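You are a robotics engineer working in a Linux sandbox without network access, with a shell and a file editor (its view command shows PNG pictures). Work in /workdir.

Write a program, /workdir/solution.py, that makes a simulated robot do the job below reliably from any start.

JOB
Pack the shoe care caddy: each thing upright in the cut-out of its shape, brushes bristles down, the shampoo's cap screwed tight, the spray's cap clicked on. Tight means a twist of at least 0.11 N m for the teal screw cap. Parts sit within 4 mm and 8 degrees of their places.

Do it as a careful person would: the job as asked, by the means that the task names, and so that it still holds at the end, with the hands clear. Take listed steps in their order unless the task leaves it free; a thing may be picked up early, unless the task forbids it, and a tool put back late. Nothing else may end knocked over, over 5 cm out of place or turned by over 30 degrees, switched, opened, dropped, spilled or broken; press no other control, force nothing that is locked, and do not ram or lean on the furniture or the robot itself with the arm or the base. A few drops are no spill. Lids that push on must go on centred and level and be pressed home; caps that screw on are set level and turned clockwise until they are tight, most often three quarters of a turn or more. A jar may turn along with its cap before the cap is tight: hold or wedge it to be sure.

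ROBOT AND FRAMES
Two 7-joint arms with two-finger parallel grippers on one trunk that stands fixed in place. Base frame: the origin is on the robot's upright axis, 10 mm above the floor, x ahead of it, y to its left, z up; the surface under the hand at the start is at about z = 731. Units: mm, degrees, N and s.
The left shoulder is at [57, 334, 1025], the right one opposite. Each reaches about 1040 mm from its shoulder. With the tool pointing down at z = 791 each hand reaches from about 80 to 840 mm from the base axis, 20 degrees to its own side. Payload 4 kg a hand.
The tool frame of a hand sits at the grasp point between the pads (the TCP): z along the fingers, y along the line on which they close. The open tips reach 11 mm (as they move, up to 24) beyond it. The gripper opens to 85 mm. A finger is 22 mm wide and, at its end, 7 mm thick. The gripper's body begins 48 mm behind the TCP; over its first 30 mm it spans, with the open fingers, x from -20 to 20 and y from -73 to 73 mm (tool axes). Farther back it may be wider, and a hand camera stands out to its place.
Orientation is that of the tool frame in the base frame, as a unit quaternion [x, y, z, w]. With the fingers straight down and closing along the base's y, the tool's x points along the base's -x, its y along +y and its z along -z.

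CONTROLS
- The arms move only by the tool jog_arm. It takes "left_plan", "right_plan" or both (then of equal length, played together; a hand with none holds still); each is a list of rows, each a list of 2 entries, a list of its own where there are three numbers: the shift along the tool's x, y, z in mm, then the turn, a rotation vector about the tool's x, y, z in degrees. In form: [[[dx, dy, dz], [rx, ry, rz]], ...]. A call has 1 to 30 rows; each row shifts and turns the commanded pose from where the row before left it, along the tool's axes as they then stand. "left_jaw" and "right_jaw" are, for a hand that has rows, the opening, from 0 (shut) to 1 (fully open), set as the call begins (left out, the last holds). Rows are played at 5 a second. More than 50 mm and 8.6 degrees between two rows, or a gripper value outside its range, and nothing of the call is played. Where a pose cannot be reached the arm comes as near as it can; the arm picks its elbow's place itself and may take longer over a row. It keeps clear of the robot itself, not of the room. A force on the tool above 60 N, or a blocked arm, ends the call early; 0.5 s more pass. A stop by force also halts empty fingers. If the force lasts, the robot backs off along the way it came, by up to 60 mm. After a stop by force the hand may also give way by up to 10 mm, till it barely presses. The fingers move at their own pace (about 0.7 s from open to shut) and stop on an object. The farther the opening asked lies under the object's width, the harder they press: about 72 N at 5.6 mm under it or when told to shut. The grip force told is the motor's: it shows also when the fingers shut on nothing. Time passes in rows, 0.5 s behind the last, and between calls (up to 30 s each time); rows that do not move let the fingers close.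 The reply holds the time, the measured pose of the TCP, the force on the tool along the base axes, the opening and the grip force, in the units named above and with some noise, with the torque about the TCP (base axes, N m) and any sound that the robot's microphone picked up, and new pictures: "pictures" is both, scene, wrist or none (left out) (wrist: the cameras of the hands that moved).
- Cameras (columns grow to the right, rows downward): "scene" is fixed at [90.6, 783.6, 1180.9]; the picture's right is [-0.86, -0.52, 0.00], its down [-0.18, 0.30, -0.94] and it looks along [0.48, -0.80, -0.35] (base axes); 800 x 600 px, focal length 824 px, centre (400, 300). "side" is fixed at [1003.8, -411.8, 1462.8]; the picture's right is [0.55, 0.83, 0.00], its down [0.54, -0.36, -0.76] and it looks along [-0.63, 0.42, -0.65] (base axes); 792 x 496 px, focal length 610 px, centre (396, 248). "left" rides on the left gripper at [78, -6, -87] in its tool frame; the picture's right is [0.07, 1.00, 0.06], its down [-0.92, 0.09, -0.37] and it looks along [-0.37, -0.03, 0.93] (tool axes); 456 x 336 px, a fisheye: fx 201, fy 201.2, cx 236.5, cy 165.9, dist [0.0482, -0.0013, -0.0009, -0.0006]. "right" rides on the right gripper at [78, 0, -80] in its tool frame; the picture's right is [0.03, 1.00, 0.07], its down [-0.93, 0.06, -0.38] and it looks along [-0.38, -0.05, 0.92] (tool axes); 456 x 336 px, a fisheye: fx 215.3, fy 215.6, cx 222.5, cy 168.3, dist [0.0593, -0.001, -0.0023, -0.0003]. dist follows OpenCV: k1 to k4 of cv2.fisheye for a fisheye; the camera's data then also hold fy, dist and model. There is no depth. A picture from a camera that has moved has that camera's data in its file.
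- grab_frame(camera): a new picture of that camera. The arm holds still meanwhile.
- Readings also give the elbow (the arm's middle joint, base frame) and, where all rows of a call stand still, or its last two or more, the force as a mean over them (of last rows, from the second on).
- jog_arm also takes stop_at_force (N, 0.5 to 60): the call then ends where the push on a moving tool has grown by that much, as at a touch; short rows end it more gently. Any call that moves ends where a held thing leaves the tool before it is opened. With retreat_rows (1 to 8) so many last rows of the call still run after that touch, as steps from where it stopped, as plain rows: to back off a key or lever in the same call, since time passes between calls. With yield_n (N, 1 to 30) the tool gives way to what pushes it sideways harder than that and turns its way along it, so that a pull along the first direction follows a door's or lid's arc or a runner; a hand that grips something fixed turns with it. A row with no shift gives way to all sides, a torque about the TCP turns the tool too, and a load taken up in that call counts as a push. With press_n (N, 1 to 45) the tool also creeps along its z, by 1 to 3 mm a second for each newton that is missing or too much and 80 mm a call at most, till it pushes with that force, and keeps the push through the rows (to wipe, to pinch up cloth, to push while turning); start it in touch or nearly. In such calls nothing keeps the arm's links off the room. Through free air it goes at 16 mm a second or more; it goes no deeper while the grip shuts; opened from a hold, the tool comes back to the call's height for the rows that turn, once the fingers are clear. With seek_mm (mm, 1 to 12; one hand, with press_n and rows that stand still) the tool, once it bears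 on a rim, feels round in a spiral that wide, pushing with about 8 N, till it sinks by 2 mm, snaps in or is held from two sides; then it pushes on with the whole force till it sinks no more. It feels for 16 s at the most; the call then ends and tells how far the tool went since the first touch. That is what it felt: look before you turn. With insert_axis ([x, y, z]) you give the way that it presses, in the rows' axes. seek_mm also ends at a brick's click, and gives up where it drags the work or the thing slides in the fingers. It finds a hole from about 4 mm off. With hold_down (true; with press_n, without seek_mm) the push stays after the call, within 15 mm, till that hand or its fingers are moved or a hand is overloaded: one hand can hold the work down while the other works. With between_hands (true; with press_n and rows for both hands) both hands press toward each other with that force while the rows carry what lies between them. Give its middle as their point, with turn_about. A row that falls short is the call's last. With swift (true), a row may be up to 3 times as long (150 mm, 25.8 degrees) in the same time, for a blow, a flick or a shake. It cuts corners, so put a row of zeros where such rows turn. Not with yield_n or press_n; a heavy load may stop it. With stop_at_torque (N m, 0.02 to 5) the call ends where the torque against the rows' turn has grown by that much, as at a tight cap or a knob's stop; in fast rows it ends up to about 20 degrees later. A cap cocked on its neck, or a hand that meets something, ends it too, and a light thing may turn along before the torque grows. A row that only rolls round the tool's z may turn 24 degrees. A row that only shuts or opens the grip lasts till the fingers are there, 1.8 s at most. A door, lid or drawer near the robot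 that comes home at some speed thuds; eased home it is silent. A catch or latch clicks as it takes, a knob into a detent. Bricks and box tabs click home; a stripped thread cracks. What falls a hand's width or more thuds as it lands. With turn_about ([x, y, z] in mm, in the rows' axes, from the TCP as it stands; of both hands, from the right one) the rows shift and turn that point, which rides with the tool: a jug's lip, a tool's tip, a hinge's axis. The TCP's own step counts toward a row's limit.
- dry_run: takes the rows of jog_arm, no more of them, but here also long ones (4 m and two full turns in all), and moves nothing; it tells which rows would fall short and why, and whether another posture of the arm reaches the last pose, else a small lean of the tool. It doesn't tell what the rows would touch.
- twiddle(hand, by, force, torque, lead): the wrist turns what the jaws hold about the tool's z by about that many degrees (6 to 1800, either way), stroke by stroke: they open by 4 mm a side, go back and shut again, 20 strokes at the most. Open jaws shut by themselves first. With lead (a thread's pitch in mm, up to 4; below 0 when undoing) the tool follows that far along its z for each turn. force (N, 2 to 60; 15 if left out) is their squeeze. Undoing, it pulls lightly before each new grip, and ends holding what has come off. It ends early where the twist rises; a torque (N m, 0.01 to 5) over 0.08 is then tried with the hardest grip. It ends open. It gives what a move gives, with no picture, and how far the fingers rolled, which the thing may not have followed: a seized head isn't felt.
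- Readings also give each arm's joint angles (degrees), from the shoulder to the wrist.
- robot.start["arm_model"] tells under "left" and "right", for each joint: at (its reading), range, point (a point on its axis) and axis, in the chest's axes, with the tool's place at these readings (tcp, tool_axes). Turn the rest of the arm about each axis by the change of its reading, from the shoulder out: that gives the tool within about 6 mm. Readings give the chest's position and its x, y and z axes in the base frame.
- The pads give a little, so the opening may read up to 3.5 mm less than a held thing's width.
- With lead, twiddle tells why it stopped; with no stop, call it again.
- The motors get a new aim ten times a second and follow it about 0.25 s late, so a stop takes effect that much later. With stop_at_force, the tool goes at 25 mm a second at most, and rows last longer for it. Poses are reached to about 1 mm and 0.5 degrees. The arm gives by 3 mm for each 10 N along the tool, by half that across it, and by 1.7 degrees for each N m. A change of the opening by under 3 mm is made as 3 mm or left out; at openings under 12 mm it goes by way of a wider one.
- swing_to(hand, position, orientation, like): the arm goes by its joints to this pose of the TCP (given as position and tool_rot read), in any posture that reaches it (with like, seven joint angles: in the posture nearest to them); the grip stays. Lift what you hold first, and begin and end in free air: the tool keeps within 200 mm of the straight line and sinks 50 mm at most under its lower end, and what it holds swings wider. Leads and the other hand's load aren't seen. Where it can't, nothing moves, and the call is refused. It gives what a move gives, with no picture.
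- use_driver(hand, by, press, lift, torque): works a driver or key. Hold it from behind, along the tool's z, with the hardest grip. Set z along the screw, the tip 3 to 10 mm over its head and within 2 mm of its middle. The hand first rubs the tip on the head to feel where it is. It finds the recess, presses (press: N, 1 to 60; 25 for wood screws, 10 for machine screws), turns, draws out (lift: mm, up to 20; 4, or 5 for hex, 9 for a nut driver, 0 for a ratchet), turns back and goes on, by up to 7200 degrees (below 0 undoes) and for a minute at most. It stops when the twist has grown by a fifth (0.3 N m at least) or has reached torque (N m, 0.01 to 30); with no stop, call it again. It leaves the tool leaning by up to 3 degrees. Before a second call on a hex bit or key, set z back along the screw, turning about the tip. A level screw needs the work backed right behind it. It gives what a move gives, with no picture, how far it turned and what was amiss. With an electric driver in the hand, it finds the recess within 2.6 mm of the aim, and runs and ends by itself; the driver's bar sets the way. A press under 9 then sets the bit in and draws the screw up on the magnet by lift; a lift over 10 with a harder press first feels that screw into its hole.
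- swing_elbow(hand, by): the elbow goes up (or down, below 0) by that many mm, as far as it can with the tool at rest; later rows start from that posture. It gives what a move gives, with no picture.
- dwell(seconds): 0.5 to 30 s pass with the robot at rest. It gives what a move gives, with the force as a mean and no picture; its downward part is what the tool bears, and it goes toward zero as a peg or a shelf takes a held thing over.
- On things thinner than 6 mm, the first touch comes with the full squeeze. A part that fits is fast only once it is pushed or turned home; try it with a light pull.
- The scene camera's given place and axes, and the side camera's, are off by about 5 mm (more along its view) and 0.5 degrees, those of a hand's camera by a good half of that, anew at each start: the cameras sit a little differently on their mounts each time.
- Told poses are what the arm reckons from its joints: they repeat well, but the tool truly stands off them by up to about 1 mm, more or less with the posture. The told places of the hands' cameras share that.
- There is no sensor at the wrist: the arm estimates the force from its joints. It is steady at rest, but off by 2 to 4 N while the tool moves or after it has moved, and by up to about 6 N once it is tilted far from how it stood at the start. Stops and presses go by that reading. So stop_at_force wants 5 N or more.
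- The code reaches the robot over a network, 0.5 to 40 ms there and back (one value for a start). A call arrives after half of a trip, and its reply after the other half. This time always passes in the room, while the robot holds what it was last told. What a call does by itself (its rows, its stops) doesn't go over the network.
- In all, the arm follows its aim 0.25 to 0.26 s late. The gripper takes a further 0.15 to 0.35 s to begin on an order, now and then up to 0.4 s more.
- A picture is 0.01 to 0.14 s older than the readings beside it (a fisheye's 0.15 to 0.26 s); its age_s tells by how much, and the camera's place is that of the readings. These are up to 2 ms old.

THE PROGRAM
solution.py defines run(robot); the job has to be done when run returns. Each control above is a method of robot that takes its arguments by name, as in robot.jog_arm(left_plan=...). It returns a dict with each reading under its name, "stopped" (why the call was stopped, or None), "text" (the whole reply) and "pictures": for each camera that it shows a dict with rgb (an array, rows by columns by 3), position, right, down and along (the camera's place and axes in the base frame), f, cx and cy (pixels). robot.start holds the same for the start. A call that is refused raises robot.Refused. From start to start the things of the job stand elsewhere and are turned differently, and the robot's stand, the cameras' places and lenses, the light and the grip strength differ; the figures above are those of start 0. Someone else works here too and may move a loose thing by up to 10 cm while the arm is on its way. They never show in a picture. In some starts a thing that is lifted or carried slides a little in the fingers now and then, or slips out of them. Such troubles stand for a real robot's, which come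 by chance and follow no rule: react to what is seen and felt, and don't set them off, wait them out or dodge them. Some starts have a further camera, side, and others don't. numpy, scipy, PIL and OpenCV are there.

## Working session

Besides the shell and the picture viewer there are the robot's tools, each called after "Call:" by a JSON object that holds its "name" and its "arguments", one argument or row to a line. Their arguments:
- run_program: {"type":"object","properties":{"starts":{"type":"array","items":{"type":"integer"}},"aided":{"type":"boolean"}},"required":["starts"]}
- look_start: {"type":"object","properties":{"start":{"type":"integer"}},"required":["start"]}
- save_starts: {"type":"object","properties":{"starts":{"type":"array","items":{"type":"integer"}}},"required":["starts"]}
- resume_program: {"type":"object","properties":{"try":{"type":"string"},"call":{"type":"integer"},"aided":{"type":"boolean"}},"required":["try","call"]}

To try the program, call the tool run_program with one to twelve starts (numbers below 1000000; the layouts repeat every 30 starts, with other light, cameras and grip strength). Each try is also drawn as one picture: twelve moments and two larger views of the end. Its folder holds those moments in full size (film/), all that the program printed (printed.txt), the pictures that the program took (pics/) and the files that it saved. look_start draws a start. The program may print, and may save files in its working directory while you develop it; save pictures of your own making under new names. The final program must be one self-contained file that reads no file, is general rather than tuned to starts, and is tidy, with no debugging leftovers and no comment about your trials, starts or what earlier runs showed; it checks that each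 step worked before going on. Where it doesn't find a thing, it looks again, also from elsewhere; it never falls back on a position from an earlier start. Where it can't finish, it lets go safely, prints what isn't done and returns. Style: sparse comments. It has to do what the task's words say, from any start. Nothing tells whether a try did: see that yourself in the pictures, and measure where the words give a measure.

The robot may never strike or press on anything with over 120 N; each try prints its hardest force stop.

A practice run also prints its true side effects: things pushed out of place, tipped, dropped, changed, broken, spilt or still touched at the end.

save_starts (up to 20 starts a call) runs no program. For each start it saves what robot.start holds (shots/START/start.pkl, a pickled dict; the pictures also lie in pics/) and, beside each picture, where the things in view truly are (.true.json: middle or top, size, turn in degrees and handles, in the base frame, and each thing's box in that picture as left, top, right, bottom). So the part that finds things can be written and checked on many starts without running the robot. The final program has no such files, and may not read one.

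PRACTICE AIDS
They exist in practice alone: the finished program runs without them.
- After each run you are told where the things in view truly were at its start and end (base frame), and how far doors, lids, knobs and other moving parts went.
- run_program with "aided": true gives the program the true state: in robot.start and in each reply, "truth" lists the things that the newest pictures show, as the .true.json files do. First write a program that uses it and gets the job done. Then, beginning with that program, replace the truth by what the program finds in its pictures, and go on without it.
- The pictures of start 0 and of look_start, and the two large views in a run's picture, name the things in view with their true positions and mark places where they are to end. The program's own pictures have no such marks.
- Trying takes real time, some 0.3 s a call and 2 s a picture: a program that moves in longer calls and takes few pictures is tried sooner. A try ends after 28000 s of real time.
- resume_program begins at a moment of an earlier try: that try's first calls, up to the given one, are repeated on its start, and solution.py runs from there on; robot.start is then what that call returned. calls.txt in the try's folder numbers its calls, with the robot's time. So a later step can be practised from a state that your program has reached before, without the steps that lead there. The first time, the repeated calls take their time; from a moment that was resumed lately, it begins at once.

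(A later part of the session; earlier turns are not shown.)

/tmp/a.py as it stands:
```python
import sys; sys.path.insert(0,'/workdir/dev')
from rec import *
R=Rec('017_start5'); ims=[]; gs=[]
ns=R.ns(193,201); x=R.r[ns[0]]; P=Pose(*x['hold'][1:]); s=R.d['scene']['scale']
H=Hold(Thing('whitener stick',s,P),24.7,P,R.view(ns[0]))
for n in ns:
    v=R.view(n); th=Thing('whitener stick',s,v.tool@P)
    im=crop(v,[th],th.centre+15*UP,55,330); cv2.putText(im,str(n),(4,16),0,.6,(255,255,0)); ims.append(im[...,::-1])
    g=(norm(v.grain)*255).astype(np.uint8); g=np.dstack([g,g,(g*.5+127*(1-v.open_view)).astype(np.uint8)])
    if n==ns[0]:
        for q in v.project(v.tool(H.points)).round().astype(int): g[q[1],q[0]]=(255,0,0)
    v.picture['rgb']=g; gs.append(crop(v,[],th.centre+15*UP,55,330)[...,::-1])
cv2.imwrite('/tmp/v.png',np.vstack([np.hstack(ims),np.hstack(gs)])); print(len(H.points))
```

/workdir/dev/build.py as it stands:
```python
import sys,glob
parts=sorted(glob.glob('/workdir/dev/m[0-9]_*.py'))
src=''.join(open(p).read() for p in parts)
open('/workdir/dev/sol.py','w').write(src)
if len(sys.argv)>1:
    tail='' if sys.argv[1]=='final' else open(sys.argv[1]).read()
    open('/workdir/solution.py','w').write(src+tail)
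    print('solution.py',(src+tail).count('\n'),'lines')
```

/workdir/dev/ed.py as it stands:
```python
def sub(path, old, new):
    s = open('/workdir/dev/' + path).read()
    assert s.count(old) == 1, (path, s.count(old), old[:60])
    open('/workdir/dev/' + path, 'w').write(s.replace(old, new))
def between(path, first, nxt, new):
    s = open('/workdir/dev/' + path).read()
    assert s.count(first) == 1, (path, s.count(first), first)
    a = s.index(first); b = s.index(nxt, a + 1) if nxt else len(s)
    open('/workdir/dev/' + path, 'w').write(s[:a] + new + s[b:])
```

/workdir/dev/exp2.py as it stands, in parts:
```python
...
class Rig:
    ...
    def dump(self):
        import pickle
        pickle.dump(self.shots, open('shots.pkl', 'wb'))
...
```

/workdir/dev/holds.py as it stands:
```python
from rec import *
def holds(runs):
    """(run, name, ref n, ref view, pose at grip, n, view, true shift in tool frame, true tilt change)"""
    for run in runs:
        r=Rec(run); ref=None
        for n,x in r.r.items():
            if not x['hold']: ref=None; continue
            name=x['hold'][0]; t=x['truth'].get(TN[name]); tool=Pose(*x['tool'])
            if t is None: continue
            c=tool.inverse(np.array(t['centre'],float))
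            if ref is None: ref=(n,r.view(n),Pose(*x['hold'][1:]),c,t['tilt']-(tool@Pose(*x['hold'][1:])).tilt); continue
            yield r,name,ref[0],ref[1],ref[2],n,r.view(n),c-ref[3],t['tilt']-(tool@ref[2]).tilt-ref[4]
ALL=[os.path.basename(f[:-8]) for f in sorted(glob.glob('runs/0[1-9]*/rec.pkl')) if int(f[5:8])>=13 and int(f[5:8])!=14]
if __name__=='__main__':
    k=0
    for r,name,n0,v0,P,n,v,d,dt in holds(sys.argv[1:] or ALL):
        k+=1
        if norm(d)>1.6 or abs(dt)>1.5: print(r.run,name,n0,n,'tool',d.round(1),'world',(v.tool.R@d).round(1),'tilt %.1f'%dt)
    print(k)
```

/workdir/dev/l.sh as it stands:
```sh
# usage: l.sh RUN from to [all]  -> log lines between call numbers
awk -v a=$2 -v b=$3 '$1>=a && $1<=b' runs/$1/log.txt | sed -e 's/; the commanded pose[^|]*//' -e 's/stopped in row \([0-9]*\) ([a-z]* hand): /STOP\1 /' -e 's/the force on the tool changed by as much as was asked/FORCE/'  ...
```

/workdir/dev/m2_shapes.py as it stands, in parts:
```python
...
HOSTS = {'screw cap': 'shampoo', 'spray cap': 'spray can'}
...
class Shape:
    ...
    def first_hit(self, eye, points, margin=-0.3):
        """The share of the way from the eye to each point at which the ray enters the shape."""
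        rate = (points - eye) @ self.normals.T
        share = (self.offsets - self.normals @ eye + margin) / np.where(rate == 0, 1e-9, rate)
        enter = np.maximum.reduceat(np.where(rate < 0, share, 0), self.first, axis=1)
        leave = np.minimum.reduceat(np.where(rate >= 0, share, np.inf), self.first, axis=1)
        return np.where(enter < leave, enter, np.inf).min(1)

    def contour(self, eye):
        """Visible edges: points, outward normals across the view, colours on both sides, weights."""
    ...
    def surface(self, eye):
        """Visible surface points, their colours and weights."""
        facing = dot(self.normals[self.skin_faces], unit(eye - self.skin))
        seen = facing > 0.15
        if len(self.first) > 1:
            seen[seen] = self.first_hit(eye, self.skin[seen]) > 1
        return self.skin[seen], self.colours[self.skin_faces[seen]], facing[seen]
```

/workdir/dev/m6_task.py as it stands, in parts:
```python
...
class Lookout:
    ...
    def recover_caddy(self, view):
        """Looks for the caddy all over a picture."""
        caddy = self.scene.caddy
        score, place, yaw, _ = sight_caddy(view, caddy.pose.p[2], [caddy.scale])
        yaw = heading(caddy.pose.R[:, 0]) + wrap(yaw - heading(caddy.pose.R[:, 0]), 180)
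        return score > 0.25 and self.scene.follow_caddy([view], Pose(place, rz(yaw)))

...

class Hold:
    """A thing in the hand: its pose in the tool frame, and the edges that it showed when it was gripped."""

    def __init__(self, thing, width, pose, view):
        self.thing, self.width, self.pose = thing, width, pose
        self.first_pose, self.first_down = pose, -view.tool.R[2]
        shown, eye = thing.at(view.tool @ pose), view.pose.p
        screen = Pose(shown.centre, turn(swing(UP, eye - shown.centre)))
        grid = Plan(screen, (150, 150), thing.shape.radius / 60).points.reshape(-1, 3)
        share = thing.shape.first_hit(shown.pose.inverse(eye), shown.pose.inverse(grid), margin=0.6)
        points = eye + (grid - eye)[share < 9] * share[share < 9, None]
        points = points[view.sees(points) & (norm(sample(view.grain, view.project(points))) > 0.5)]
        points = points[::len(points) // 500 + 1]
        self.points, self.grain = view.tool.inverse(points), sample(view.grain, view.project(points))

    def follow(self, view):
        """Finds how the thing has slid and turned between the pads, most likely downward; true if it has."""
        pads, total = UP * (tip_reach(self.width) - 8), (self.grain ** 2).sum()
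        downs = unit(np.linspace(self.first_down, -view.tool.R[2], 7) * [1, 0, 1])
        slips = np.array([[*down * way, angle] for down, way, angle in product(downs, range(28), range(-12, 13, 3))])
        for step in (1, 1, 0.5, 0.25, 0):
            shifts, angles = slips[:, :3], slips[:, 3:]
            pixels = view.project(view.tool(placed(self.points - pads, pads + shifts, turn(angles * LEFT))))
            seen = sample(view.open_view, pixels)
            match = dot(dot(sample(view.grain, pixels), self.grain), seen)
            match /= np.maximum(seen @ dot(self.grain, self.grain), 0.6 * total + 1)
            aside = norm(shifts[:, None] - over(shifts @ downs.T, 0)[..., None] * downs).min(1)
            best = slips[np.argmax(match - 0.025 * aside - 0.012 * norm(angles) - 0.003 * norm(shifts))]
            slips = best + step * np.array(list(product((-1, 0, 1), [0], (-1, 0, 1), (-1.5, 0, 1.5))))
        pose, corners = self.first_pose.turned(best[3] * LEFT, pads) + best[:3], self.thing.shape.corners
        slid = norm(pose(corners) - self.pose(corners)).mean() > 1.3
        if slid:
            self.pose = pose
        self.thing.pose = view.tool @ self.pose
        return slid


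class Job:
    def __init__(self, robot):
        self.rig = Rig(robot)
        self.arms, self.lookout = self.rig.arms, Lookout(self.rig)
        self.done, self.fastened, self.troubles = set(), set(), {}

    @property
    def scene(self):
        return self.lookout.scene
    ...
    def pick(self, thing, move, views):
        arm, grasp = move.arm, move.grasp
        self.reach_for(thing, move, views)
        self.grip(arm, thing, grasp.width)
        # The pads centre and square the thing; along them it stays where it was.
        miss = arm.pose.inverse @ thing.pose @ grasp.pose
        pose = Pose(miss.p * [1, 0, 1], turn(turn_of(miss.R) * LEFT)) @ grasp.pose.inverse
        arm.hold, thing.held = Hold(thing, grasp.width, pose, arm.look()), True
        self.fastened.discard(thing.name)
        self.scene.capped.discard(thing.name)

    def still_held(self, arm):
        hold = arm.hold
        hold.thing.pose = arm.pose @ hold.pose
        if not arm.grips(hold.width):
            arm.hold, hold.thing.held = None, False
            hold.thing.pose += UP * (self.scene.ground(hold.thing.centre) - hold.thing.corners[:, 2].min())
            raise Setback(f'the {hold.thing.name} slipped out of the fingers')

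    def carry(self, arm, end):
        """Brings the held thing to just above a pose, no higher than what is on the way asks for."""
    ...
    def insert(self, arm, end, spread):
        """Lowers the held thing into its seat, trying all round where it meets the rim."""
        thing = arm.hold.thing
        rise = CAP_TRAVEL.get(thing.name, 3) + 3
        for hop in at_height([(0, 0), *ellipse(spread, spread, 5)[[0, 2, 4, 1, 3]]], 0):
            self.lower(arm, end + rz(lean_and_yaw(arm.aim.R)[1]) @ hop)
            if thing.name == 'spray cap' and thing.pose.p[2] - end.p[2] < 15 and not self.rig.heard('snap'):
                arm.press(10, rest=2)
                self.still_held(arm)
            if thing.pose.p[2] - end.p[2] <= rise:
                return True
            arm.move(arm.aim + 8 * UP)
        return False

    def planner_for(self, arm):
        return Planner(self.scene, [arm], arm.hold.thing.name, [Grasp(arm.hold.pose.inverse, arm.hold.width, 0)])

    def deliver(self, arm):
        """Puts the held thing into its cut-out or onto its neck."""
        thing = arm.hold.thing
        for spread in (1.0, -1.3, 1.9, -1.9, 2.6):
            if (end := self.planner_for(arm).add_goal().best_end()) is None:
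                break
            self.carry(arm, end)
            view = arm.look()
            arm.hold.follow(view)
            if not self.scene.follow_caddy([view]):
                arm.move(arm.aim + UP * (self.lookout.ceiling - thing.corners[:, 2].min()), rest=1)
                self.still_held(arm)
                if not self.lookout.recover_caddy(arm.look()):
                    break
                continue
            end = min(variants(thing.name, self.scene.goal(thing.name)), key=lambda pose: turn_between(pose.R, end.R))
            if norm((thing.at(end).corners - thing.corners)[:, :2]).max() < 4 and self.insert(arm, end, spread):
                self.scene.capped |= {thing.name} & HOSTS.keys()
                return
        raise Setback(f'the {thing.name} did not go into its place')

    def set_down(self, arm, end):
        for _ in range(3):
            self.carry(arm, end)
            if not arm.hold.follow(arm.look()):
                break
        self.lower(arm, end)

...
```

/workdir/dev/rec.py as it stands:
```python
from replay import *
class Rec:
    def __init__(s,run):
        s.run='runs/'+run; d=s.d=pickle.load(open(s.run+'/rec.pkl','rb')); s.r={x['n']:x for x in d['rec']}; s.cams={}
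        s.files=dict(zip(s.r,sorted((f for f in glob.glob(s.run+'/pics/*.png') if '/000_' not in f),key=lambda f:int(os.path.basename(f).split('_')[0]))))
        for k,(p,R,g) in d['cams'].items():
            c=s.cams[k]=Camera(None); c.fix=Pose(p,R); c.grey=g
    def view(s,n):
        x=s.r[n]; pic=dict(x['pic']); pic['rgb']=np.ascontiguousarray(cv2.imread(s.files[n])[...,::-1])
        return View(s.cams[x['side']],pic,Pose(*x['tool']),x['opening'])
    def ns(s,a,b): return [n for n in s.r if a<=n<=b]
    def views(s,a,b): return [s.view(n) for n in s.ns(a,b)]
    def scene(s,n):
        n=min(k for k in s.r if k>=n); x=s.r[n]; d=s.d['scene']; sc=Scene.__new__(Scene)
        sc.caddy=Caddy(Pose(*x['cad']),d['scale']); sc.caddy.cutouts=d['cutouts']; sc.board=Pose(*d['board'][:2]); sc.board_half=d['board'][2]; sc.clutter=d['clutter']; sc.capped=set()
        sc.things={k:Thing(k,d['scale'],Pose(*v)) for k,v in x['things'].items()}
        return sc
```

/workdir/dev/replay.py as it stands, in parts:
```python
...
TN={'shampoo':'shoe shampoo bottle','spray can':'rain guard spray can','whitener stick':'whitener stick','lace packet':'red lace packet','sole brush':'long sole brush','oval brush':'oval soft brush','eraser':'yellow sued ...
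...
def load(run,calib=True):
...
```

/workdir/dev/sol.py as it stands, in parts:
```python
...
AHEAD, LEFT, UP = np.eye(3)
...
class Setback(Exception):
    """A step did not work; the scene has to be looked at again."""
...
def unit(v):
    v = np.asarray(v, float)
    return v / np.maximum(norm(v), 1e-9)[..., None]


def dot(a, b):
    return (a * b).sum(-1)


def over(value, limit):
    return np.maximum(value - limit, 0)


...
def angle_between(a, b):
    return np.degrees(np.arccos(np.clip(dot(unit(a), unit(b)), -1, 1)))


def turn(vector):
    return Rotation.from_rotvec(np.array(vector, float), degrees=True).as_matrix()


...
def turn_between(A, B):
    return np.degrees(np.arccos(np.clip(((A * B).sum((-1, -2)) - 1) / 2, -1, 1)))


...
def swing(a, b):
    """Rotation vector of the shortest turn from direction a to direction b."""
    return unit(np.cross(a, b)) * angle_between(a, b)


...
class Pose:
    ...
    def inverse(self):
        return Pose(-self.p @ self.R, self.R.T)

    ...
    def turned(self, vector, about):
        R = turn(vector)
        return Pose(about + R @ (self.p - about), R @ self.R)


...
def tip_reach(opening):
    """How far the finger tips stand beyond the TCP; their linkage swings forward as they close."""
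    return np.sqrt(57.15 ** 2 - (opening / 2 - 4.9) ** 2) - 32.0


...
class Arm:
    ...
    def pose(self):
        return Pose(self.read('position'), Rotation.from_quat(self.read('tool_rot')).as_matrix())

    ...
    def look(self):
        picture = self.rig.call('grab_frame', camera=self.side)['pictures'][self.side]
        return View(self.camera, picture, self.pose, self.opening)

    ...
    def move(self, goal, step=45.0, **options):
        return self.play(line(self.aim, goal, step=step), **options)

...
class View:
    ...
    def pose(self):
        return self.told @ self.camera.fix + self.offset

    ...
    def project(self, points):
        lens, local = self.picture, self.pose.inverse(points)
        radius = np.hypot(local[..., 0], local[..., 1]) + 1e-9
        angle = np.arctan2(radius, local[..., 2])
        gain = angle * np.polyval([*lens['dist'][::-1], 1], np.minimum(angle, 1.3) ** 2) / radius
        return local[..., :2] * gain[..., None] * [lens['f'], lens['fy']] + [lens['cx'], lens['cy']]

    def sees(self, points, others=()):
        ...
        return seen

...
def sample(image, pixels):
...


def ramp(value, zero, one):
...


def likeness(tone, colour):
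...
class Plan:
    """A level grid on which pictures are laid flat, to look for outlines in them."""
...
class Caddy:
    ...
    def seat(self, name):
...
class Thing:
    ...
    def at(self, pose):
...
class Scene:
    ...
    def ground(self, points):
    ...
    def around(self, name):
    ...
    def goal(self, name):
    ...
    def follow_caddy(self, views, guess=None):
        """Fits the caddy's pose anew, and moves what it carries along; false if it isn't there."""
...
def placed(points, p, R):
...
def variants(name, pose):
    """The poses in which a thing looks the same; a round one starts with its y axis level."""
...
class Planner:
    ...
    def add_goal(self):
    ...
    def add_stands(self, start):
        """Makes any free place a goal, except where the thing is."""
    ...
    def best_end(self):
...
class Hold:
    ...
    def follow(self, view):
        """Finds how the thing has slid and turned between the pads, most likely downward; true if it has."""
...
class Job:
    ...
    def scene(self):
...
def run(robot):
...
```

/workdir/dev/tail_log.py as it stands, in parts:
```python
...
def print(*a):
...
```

View /tmp/v.png

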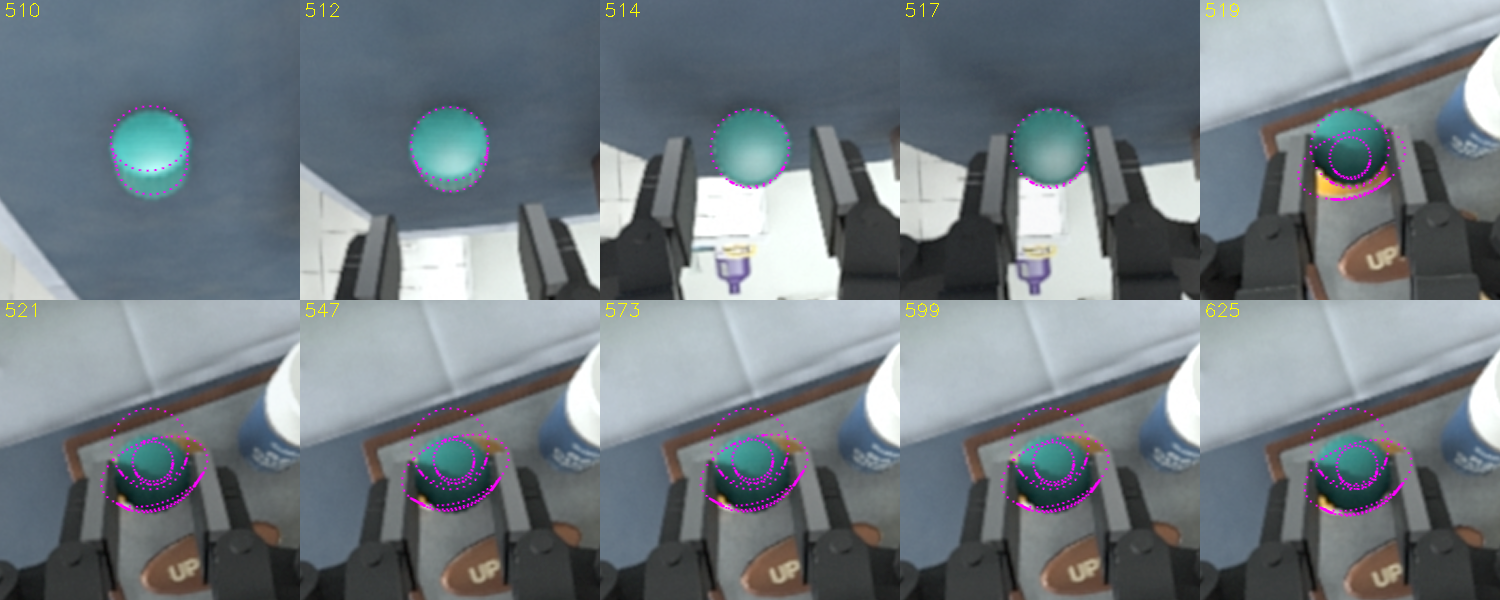

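```bash
cd /workdir; export OMP_NUM_THREADS=1 OPENBLAS_NUM_THREADS=1; sed -i 's/x=R.r\[ns\[0\]\]/x=R.r[ns[1]]/' /tmp/a.py; python /tmp/a.py; cd dev; python - <<'EOF'
from ed import *
between('holds.py',"        r=Rec(run); ref=None","ALL=",'''        r=Rec(run); ref=None; ns=list(r.r)
        if int(run[:3])>=17:
            for a,b in zip(ns,ns[1:]):
                if not r.r[a]['hold'] and r.r[b]['hold']: r.r[a]['first']=r.r[b]['hold']
        for n,x in r.r.items():
            if 'first' in x: x['hold']=x['first']; ref=None
            if not x['hold']: ref=None; continue
            name=x['hold'][0]; t=x['truth'].get(TN[name]); tool=Pose(*x['tool'])
            if t is None: continue
            c=tool.inverse(np.array(t['centre'],float))
            if ref is None: ref=(n,r.view(n),Pose(*x['hold'][1:]),c,t['tilt']-(tool@Pose(*x['hold'][1:])).tilt); continue
            yield r,name,ref[0],ref[1],ref[2],n,r.view(n),c-ref[3],t['tilt']-(tool@ref[2]).tilt-ref[4]
''')
EOF
```

```text
363
```

View /tmp/v.png

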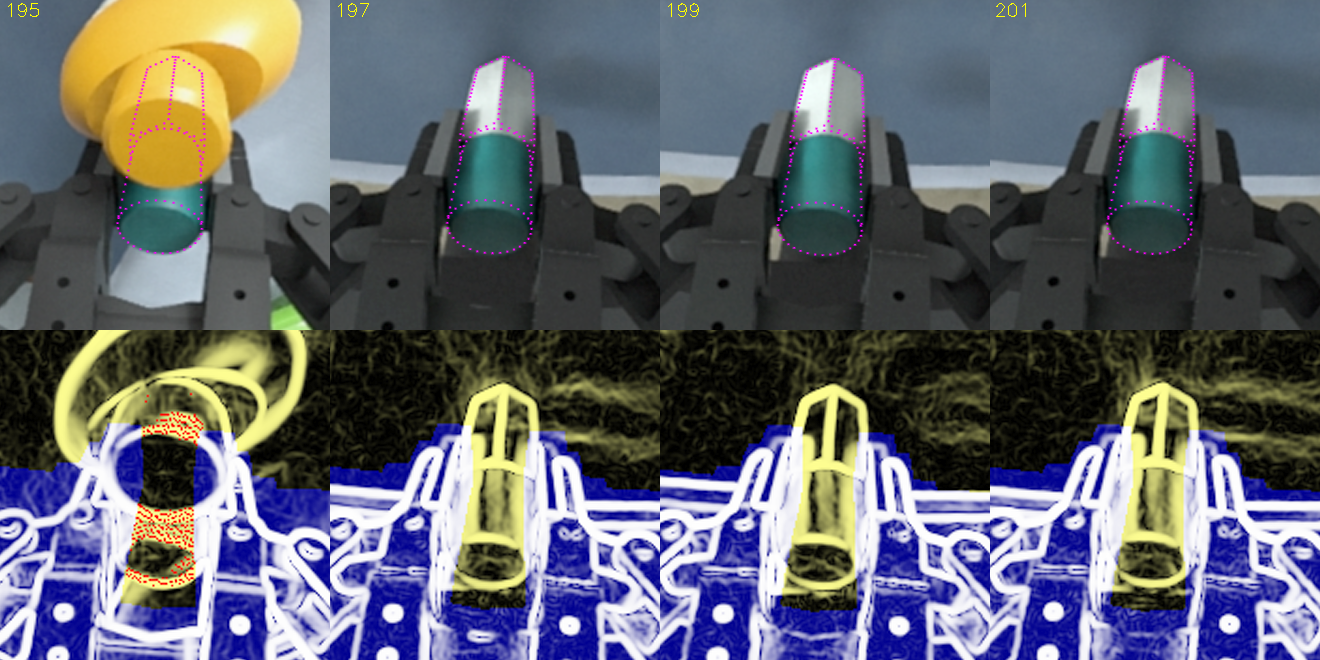

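```bash
cd /workdir; export OMP_NUM_THREADS=1 OPENBLAS_NUM_THREADS=1; cat > dev/t_follow.py <<'EOF'
from holds import *
def cues(thing,width,pose,v0,others,view):
    shown, eye = thing.at(v0.tool @ pose), v0.pose.p
    screen = Pose(shown.centre, turn(swing(UP, eye - shown.centre)))
    grid = Plan(screen, (150, 150), thing.shape.radius / 60).points.reshape(-1, 3)
    share = thing.shape.first_hit(shown.pose.inverse(eye), shown.pose.inverse(grid), margin=0.6)
    points = eye + (grid - eye)[share < 9] * share[share < 9, None]
    points = points[v0.sees(points, others) & (norm(sample(v0.grain, v0.project(points))) > 0.5)]
    points = points[::len(points) // 400 + 1]
    P1,G1=v0.tool.inverse(points), sample(v0.grain, v0.project(points))
    pts,ac,_,_,w=thing.shape.contour(shown.pose.inverse(eye))
    way=unit(v0.project(shown.pose(pts+ac))-v0.project(shown.pose(pts)))
    P2,G2=pose(pts),np.c_[way[:,0]**2-way[:,1]**2,2*way.prod(1)]
    skin,col,sw=thing.shape.surface(shown.pose.inverse(eye)); P3=pose(skin)
    pads=UP*(tip_reach(width)-8)
    downs = unit(np.linspace(-v0.tool.R[2], -view.tool.R[2], 7) * [1, 0, 1])
    if angle_between(downs[0],downs[-1])<10: downs=downs[3:4]
    slips = np.array([[*down * way, angle] for down, way, angle in product(downs, range(28), range(-12, 13, 3))])
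    shifts, angles = slips[:, :3], slips[:, 3:]; out=[]
    px=lambda P: view.project(view.tool(placed(P - pads, pads + shifts, turn(angles * LEFT))))
    for P,G in ((P1,G1),(P2,G2)):
        pixels=px(P); seen=sample(view.open_view,pixels); tot=seen@dot(G,G)
        out.append(dot(dot(sample(view.grain,pixels),G),seen)/np.maximum(tot,.6*tot.max()+1))
    pixels=px(P3); seen=sample(view.open_view,pixels)*sw; tot=seen.sum(1)
    out.append(dot(likeness(sample(view.tone,pixels),col),seen)/np.maximum(tot,.6*tot.max()+1))
    c=pose(thing.shape.centre); moved=placed(c[None]-pads,pads+shifts,turn(angles*LEFT))[:,0]-c
    return slips,moved,np.array(out).T
if __name__=='__main__':
    D=[]
    for r,name,n0,v0,P,n,v,d,dt in holds(ALL):
        sc=r.scene(n0)
        D.append((r.run[5:],name,n,d,dt,*cues(Thing(name,sc.scale,P),v0.opening,P,v0,sc.around(name),v)))
    pickle.dump(D,open('/tmp/follow.pkl','wb')); print(len(D))
EOF
python dev/t_follow.py; cat > /tmp/b.py <<'EOF'
import pickle,numpy as np
np.set_printoptions(suppress=True,precision=2)
norm=lambda v:np.linalg.norm(v,axis=-1)
D=[d for d in pickle.load(open('/tmp/follow.pkl','rb')) if norm(d[3])<30 and abs(d[4])<15]
print(len(D),sum(norm(d[3])>2.5 for d in D))
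for W in ((1,0,0),(0,1,0),(0,0,1),(.5,.5,0),(1,0,1),(.5,.5,.5),(.5,.5,1),(0,1,1),(.3,.7,1),(.5,.5,2)):
    M=[]
    for run,name,n,d,dt,slips,moved,C in D:
        s=C@W-0.012*np.abs(slips[:,3])-0.003*norm(slips[:,:3]); e=norm((moved-d)[:,[0,2]])
        near=e<max(e.min()+.8,1.8)
        M.append((s[near].max()-s[e>4.5].max(),e[s.argmax()],run,name,n))
    M.sort(); print(W,'err>3:',sum(m[1]>3 for m in M),'>2:',sum(m[1]>2 for m in M),'margins',np.percentile([m[0] for m in M],[0,1,3,10,50]),[(m[2][2:],m[3][:7],m[4]) for m in M[:3]])
EOF
python /tmp/b.py
```

```text
212
212 15
(1, 0, 0) err>3: 7 >2: 10 margins [-0.14 -0.11  0.04  0.08  0.22] [('7_start10', 'screw c', 599), ('7_start10', 'screw c', 625), ('7_start10', 'screw c', 547)]
(0, 1, 0) err>3: 9 >2: 22 margins [-0.16 -0.09 -0.    0.04  0.17] [('6_start19', 'spray c', 645), ('3_start0', 'spray c', 826), ('6_start19', 'spray c', 648)]
(0, 0, 1) err>3: 30 >2: 71 margins [-0.08 -0.05 -0.04 -0.02  0.02] [('7_start10', 'screw c', 519), ('7_start2', 'oval br', 95), ('7_start10', 'screw c', 625)]
(0.5, 0.5, 0) err>3: 4 >2: 9 margins [-0.02  0.    0.03  0.08  0.23] [('3_start0', 'spray c', 826), ('6_start19', 'spray c', 645), ('6_start19', 'spray c', 648)]
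(1, 0, 1) err>3: 6 >2: 13 margins [-0.07 -0.01  0.01  0.06  0.25] [('7_start10', 'screw c', 519), ('7_start10', 'screw c', 573), ('6_start17', 'shampoo', 534)]
(0.5, 0.5, 0.5) err>3: 5 >2: 16 margins [-0.03 -0.01  0.01  0.07  0.25] [('7_start10', 'screw c', 519), ('6_start19', 'spray c', 645), ('7_start17', 'screw c', 311)]
(0.5, 0.5, 1) err>3: 10 >2: 23 margins [-0.09 -0.03 -0.01  0.06  0.26] [('7_start10', 'screw c', 519), ('7_start10', 'screw c', 573), ('7_start17', 'screw c', 311)]
(0, 1, 1) err>3: 14 >2: 40 margins [-0.17 -0.09 -0.04  0.02  0.21] [('6_start19', 'spray c', 645), ('7_start10', 'screw c', 519), ('6_start19', 'spray c', 648)]
(0.3, 0.7, 1) err>3: 11 >2: 24 margins [-0.1  -0.04 -0.02  0.05  0.24] [('7_start10', 'screw c', 519), ('6_start19', 'spray c', 645), ('7_start17', 'screw c', 311)]
(0.5, 0.5, 2) err>3: 14 >2: 32 margins [-0.14 -0.08 -0.05  0.04  0.26] [('7_start10', 'screw c', 519), ('7_start10', 'screw c', 573), ('7_start10', 'screw c', 625)]
```

```bash
cd /workdir; export OMP_NUM_THREADS=1 OPENBLAS_NUM_THREADS=1; cat > /tmp/b.py <<'EOF'
import pickle,numpy as np
np.set_printoptions(suppress=True,precision=2)
norm=lambda v:np.linalg.norm(v,axis=-1)
D=[d for d in pickle.load(open('/tmp/follow.pkl','rb')) if norm(d[3])<30 and abs(d[4])<15]
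for W in ((.5,.5,0),(.5,.5,.2)):
    M=[]
    for run,name,n,d,dt,slips,moved,C in D:
        s=C@W-0.012*np.abs(slips[:,3])-0.003*norm(slips[:,:3]); e=norm((moved-d)[:,[0,2]])
        near=e<max(e.min()+.8,1.8)
        M.append((round(s[near].max()-s[e>4.5].max(),2),round(e[s.argmax()],1),run,name,n,d.round(1),round(dt,1),slips[s.argmax()].round(1),C[s.argmax()]))
    M.sort(key=lambda m:m[0])
    for m in M[:9]+[m for m in M[9:] if m[1]>2]: print(*m)
    print()
EOF
python /tmp/b.py
```

```text
-0.02 26.0 013_start0 spray cap 826 [-0.1  0.4 -0. ] -0.2 [-0.  0. 26.  0.] [0.33 0.54 0.83]
-0.01 5.0 016_start19 spray can 645 [ 0.1  0.8 -1.1] 0.8 [-1.3 -0.   3.8  0. ] [0.31 0.69 0.94]
0.0 3.1 016_start19 spray can 648 [ 0.2  1.1 -1. ] -0.5 [-0.4 -0.   2.   0. ] [0.29 0.63 0.97]
0.01 2.4 017_start17 screw cap 311 [ 0.  -0.2 -0.4] 0.1 [-1.   0.   1.7  0. ] [0.76 0.9  0.99]
0.02 1.9 013_start0 shampoo 294 [-0.7  1.1 -1.2] -0.3 [-0.7  0.   0.7  0. ] [0.7  0.66 0.89]
0.02 0.7 017_start10 screw cap 521 [-1.1 -0.5  0.4] 1.9 [-0.6  0.   0.8  0. ] [0.35 0.92 0.91]
0.03 1.4 016_start1 shampoo 397 [ 0.2 -0.9 -0.6] -0.1 [0.7 0.  0.7 0. ] [0.51 0.83 1.  ]
0.03 1.1 017_start10 screw cap 519 [-1.  -0.4  0.4] 1.9 [ 0. -0.  0.  0.] [0.36 0.94 0.82]
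0.03 1.3 017_start10 screw cap 547 [-1.8 -0.2  0.5] 1.8 [-0.6  0.   0.8  0. ] [0.34 0.93 0.91]
0.05 3.2 016_start19 spray can 796 [-2.8 -0.1 10.6] -5.3 [-0. -0.  9.  0.] [0.59 0.47 0.86]
0.1 2.8 016_start17 shampoo 278 [ 0.2 -0.7 -0.8] -0.1 [-0.5 -0.   1.9  0. ] [0.86 0.89 0.99]
0.29 2.2 017_start16 lace packet 219 [-2.1 -0.   0.6] -0.4 [-0. -0.  0.  0.] [0.85 0.91 0.98]
0.35 2.3 017_start16 lace packet 245 [-2.3  0.1  0. ] 0.8 [ 0. -0.  0.  0.] [0.82 0.85 0.98]

-0.01 5.0 016_start19 spray can 645 [ 0.1  0.8 -1.1] 0.8 [-1.3 -0.   3.8  0. ] [0.31 0.69 0.94]
0.0 0.3 013_start0 spray cap 826 [-0.1  0.4 -0. ] -0.2 [-0.  0.  0. -6.] [0.37 0.44 0.97]
0.0 3.1 016_start19 spray can 648 [ 0.2  1.1 -1. ] -0.5 [-0.4 -0.   2.   0. ] [0.29 0.63 0.97]
0.0 2.4 017_start17 screw cap 311 [ 0.  -0.2 -0.4] 0.1 [-1.   0.   1.7  0. ] [0.76 0.9  0.99]
0.01 0.7 017_start10 screw cap 519 [-1.  -0.4  0.4] 1.9 [-0.6  0.   0.8  0. ] [0.36 0.94 0.84]
0.01 2.1 017_start10 screw cap 521 [-1.1 -0.5  0.4] 1.9 [-1.7  0.   2.5  0. ] [0.34 0.94 0.95]
0.02 1.9 013_start0 shampoo 294 [-0.7  1.1 -1.2] -0.3 [-0.7  0.   0.7  0. ] [0.7  0.66 0.89]
0.02 1.3 017_start10 screw cap 547 [-1.8 -0.2  0.5] 1.8 [-1.1  0.   1.7  0. ] [0.34 0.94 0.93]
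0.02 1.6 017_start10 screw cap 573 [-1.9 -0.   0.4] 1.9 [-0.3 -0.   0.9  0. ] [0.35 0.95 0.91]
0.03 2.7 016_start17 shampoo 434 [ 0.5  0.1 -0.5] 0.5 [-1.  -0.   1.8  0. ] [0.8  0.86 0.94]
0.05 3.2 016_start19 spray can 796 [-2.8 -0.1 10.6] -5.3 [-0. -0.  9.  0.] [0.59 0.47 0.86]
0.1 2.8 016_start17 shampoo 278 [ 0.2 -0.7 -0.8] -0.1 [-0.5 -0.   1.9  0. ] [0.86 0.89 0.99]
0.31 2.2 017_start16 lace packet 219 [-2.1 -0.   0.6] -0.4 [-0. -0.  0.  0.] [0.85 0.91 0.98]
0.38 2.3 017_start16 lace packet 245 [-2.3  0.1  0. ] 0.8 [ 0. -0.  0.  0.] [0.82 0.85 0.98]
```

```bash
cd /workdir/dev; python - <<'EOF'
from ed import *
between('m6_task.py','class Hold:','class Job:','''class Hold:
    """A thing in the hand: its pose in the tool frame, and the edges by which the hand's camera follows it."""

    def __init__(self, thing, width, pose, view, others):
        self.thing, self.width, self.pose = thing, width, pose
        self.origin, self.first_pose, self.first_down = thing.pose, pose, -view.tool.R[2]
        shown = thing.at(view.tool @ pose)
        self.marks = [self.shown_edges(shown, view, others), self.known_edges(shown, view)]

    @staticmethod
    def shown_edges(thing, view, others):
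        eye = view.pose.p
        screen = Pose(thing.centre, turn(swing(UP, eye - thing.centre)))
        grid = Plan(screen, (150, 150), thing.shape.radius / 60).points.reshape(-1, 3)
        share = thing.shape.first_hit(thing.pose.inverse(eye), thing.pose.inverse(grid), margin=0.6)
        points = eye + (grid - eye)[share < 9] * share[share < 9, None]
        points = points[view.sees(points, others) & (norm(sample(view.grain, view.project(points))) > 0.5)]
        points = points[::len(points) // 400 + 1]
        return view.tool.inverse(points), sample(view.grain, view.project(points))

    @staticmethod
    def known_edges(thing, view):
        points, across, *_ = thing.shape.contour(thing.pose.inverse(view.pose.p))
        x, y = unit(view.project(thing.pose(points + across)) - view.project(thing.pose(points))).T
        return view.tool.inverse(thing.pose(points)), np.c_[x * x - y * y, 2 * x * y]

    def follow(self, view, doubt=0.06):
        """Finds how the thing has slid and turned between the pads, most likely downward; true if it has."""
        pads = UP * (tip_reach(self.width) - 8)
        downs = unit(np.linspace(self.first_down, -view.tool.R[2], 7) * [1, 0, 1])
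        slips = np.array([[*down * way, angle] for down, way, angle in product(downs, range(28), range(-12, 13, 3))])
        for step in (1, 1, 0.5, 0.25, 0):
            shifts, angles = slips[:, :3], slips[:, 3:]
            aside = norm(shifts[:, None] - over(shifts @ downs.T, 0)[..., None] * downs).min(1)
            score = -0.025 * aside - 0.012 * norm(angles) - 0.003 * norm(shifts) - doubt * ramp(norm(slips), 0, 4)
            for points, grain in self.marks:
                pixels = view.project(view.tool(placed(points - pads, pads + shifts, turn(angles * LEFT))))
                seen = sample(view.open_view, pixels)
                total = np.maximum(seen @ dot(grain, grain), 0.4 * (grain ** 2).sum() + 1)
                score += dot(dot(sample(view.grain, pixels), grain), seen) / total / 2
            best = slips[score.argmax()]
            slips = best + step * np.array(list(product((-1, 0, 1), [0], (-1, 0, 1), (-1.5, 0, 1.5))))
        pose, corners = self.first_pose.turned(best[3] * LEFT, pads) + best[:3], self.thing.shape.corners
        slid = norm(pose(corners) - self.pose(corners)).mean() > 1.3
        if slid:
            self.pose = pose
        self.thing.pose = view.tool @ self.pose
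        return slid


''')
sub('m6_task.py',"arm.hold, thing.held = Hold(thing, grasp.width, pose, arm.look()), True","arm.hold, thing.held = Hold(thing, grasp.width, pose, arm.look(), self.scene.around(thing.name)), True")
between('m6_task.py','    def deliver(self, arm):','    def set_down(','''    def hover(self, arm, doubt):
        """Carries the held thing over its seat, till a picture shows it there; gives the seat."""
        thing = arm.hold.thing
        for _ in range(5):
            if (end := self.planner_for(arm).add_goal().best_end()) is None:
                break
            self.carry(arm, end)
            view = arm.look()
            arm.hold.follow(view, doubt)
            if self.scene.follow_caddy([view]):
                end = min(variants(thing.name, self.scene.goal(thing.name)), key=lambda pose: turn_between(pose.R, end.R))
                if norm((thing.at(end).corners - thing.corners)[:, :2]).max() < 4:
                    return end
            else:
                arm.move(arm.aim + UP * (self.lookout.ceiling - thing.corners[:, 2].min()), rest=1)
                self.still_held(arm)
                if not self.lookout.recover_caddy(arm.look()):
                    break
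        raise Setback(f'the {thing.name} could not be brought over its place')

    def deliver(self, arm):
        """Puts the held thing into its cut-out or onto its neck."""
        name = arm.hold.thing.name
        for spread, doubt in ((1.0, 0.06), (-1.6, 0.3), (2.3, 0.0)):
            if self.insert(arm, self.hover(arm, doubt), spread):
                self.scene.capped |= {name} & HOSTS.keys()
                return
        raise Setback(f'the {name} did not go into its place')

''')
sub('m6_task.py','''                    thing = arm.hold.thing
                    below = thing.pose + UP * (self.scene.ground(thing.centre) - thing.corners[:, 2].min())
                    self.set_down(arm, self.planner_for(arm).add_stands(thing.pose).best_end() or below)
''','''                    self.set_down(arm, self.planner_for(arm).add_stands(arm.hold.origin).best_end() or arm.hold.origin)
''')
EOF
cd ..; python dev/build.py dev/tail_log.py; export OMP_NUM_THREADS=1 OPENBLAS_NUM_THREADS=1; cat > dev/t_follow.py <<'EOF'
from holds import *
k=0; t=time.time()
for r,name,n0,v0,P,n,v,d,dt in holds(sys.argv[1:] or ALL):
    sc=r.scene(n0); th=Thing(name,sc.scale,P); H=Hold(th,v0.opening,P,v0,sc.around(name)); s=H.follow(v); k+=1
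    m=H.pose(th.shape.centre)-P(th.shape.centre)
    if s or norm(d[[0,2]])>2.6: print(r.run[5:],name,n,'true',d.round(1),round(dt,1),'est',m.round(1),turn_between(H.pose.R,P.R).round(1),'BAD'*int(norm((m-d)[[0,2]])>2.5))
print(k,time.time()-t)
EOF
python dev/t_follow.py; sh dev/l.sh 017_start16 205 250 | cut -c1-170
```

```text
solution.py 1975 lines
013_start0 spray can 792 true [-0.2 -0.1 15.8] 1.0 est [-0.   0.  14.7] 0.0 
013_start0 spray can 794 true [-1.2 -0.2 16.2] 0.6 est [-0.6  0.  16.2] 0.0 
013_start0 spray can 796 true [-0.5  0.1 16.1] 1.1 est [-0.5  0.  16. ] 0.0 
015_start8 oval brush 110 true [-0.3 -0.3  1.5] -0.1 est [-0.  0.  2.] 0.0 
015_start8 shampoo 285 true [-0.7  0.3  2.8] 0.0 est [-0.1  0.   2.1] 0.4 
015_start8 shampoo 311 true [-0.5  0.3  2.2] -0.2 est [-0.1  0.   1.4] 0.4 
015_start8 spray can 447 true [-0.2  1.   3.5] 1.0 est [0.9 0.  3.4] 0.4 
016_start1 lace packet 322 true [0.6 0.2 3.1] -0.1 est [-0.   0.   2.5] 0.0 
016_start19 shampoo 472 true [-0.5 -1.1  4.3] -0.0 est [-0.   0.   4.2] 0.0 
016_start19 shampoo 474 true [ 0.1 -0.7  5. ] -0.2 est [-0.  0.  5.] 0.0 
016_start19 spray can 645 true [ 0.1  0.8 -1.1] 0.8 est [1.3 0.  1.3] 1.5 BAD
016_start19 spray can 796 true [-2.8 -0.1 10.6] -5.3 est [-1.3  0.   9.5] 2.6 
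016_start19 spray can 798 true [-2.3  0.2 10.8] -5.2 est [-1.4  0.   9.7] 3.4 
017_start12 eraser 69 true [-0.   0.5  2. ] 1.0 est [-0.  0.  2.] 0.0 
017_start12 shampoo 287 true [ 1.7 -0.2  5.1] 0.1 est [1.3 0.  5.3] 0.0 
017_start2 sole brush 152 true [1.3 0.9 3.4] 1.8 est [1.1 0.  2.8] 1.1 
017_start5 eraser 70 true [0.6 0.2 4.2] -0.1 est [0. 0. 3.] 0.0 
017_start5 sole brush 132 true [-0.1  0.4  3.9] -0.1 est [0.  0.  2.7] 0.0 
212 32.385770082473755
 208 419.5 < examine lace packet at [ 628.1 -389.1 732.3] tilt 0 sc 0.92 | err [ 0.1 -0.1 1.3] tilt 0 yaw -0.0 belief 0.92 
 208 419.5 > reach_for right cost 0.1 w 31.9 grasp [ 0. 0. 56.] lean 0/0 end [ 731. -138. 717.]
 210 424.2 < track lace packet at [ 628. -389. 732.8] tilt 0 sc 0.92 | err [0. 0. 1.8] tilt 0 yaw 0.1
 212 425.2 < track lace packet at [ 628. -388.9 732.8] tilt 0 sc 0.92 | err [-0. 0.1 1.8] tilt 0 yaw 0.1
 214 427.1 < track lace packet at [ 628. -389. 732.9] tilt 0 sc 0.92 | err [-0. -0. 1.9] tilt 0 yaw -0.0
 219 432.0 < follow False [0. 0. 0.] [0. 0. 0.] err [0.3 2. 2.5] tilt 0 yaw 0.2
 219 432.0 < refit 0.99 n 1 [704.59 -34.48 730.9 ] yaw 77.22
 222 435.4 ! jog_a r 18 {stop_at_force: 6} [ 732.2 -137.9 787. ] yaw -102.8 [-0. 0.] F [-0.9 -2.2 3. ] T [ 0.17 -0.21 -0.12] w 32.0 13.4 STOP6 FORCE
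 222 435.4 < lower lace packet gap 12.6 off [0.04 0.28]
 226 439.9 ! jog_a r 18 {stop_at_force: 6} [ 731.9 -139.5 787.4] yaw -102.8 [-0. 0.] F [-0.2 -1.8 0.7] T [ 0.08 -0.06 -0.1 ] w 32.0 13.6 STOP8 FORCE
 226 439.9 < lower lace packet gap 13.0 off [-0.03 -0.35]
 230 444.3 ! jog_a r 18 {stop_at_force: 6} [ 733.9 -137.7 787.6] yaw -102.8 [ 0. -0.] F [ 0.2 -1.1 0.8] T [-0.03 0.06 -0.06] w 32.0 13.8 STOP9 FORCE
 230 444.3 < lower lace packet gap 13.2 off [1.05 0.3 ]
 234 448.6 ! jog_a r 17 {stop_at_force: 6} [ 731.1 -138.4 787.1] yaw -102.8 [-0. -0.] F [-0.1 0. 0.4] T [-0.18 -0.15 -0.1 ] w 32.0 13.4 STOP8 FORCE
 234 448.6 < lower lace packet gap 12.7 off [ 0.19 -0.08]
 238 452.6 ! jog_a r 18 {stop_at_force: 6} [ 732.5 -139. 787.3] yaw -102.8 [-0. 0.] F [-0.1 -1.4 0.9] T [ 0.04 -0.06 0.02] w 32.0 13.6 STOP7 FORCE
 238 452.6 < lower lace packet gap 12.9 off [-0.85 -0.43]
 242 456.5 ! jog_a r 17 {stop_at_force: 6} [ 732.2 -137.6 786.5] yaw -102.3 [0. 0.] F [-1.4 0.8 2.2] T [-0.3 -0.27 0.01] w 32.0 13.1 STOP6 FORCE
 242 456.5 < lower lace packet gap 12.1 off [0.42 0.22]
 243 457.2 < insert False gap 12.1
 245 458.6 < follow False [0. 0. 0.] [0. 0. 0.] err [0.2 2.3 1.9] tilt 1 yaw 0.2
 245 458.6 < refit 1.00 n 1 [703.58 -33.84 729.54] yaw 77.29
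 248 464.0 ! jog_a r 18 {stop_at_force: 6} [ 731.8 -137.5 774. ] yaw -102.8 [ 0. -0.] F [-0.5 -0.3 0.5] T [ 0.15 -0.14 0.03] w 32.0 14.2 STOP16 FORCE
 248 464.0 < lower lace packet gap 1.0 off [0.64 0.24]
 248 464.0 < insert True gap 1.0
 250 466.9 > advance === lace packet
```

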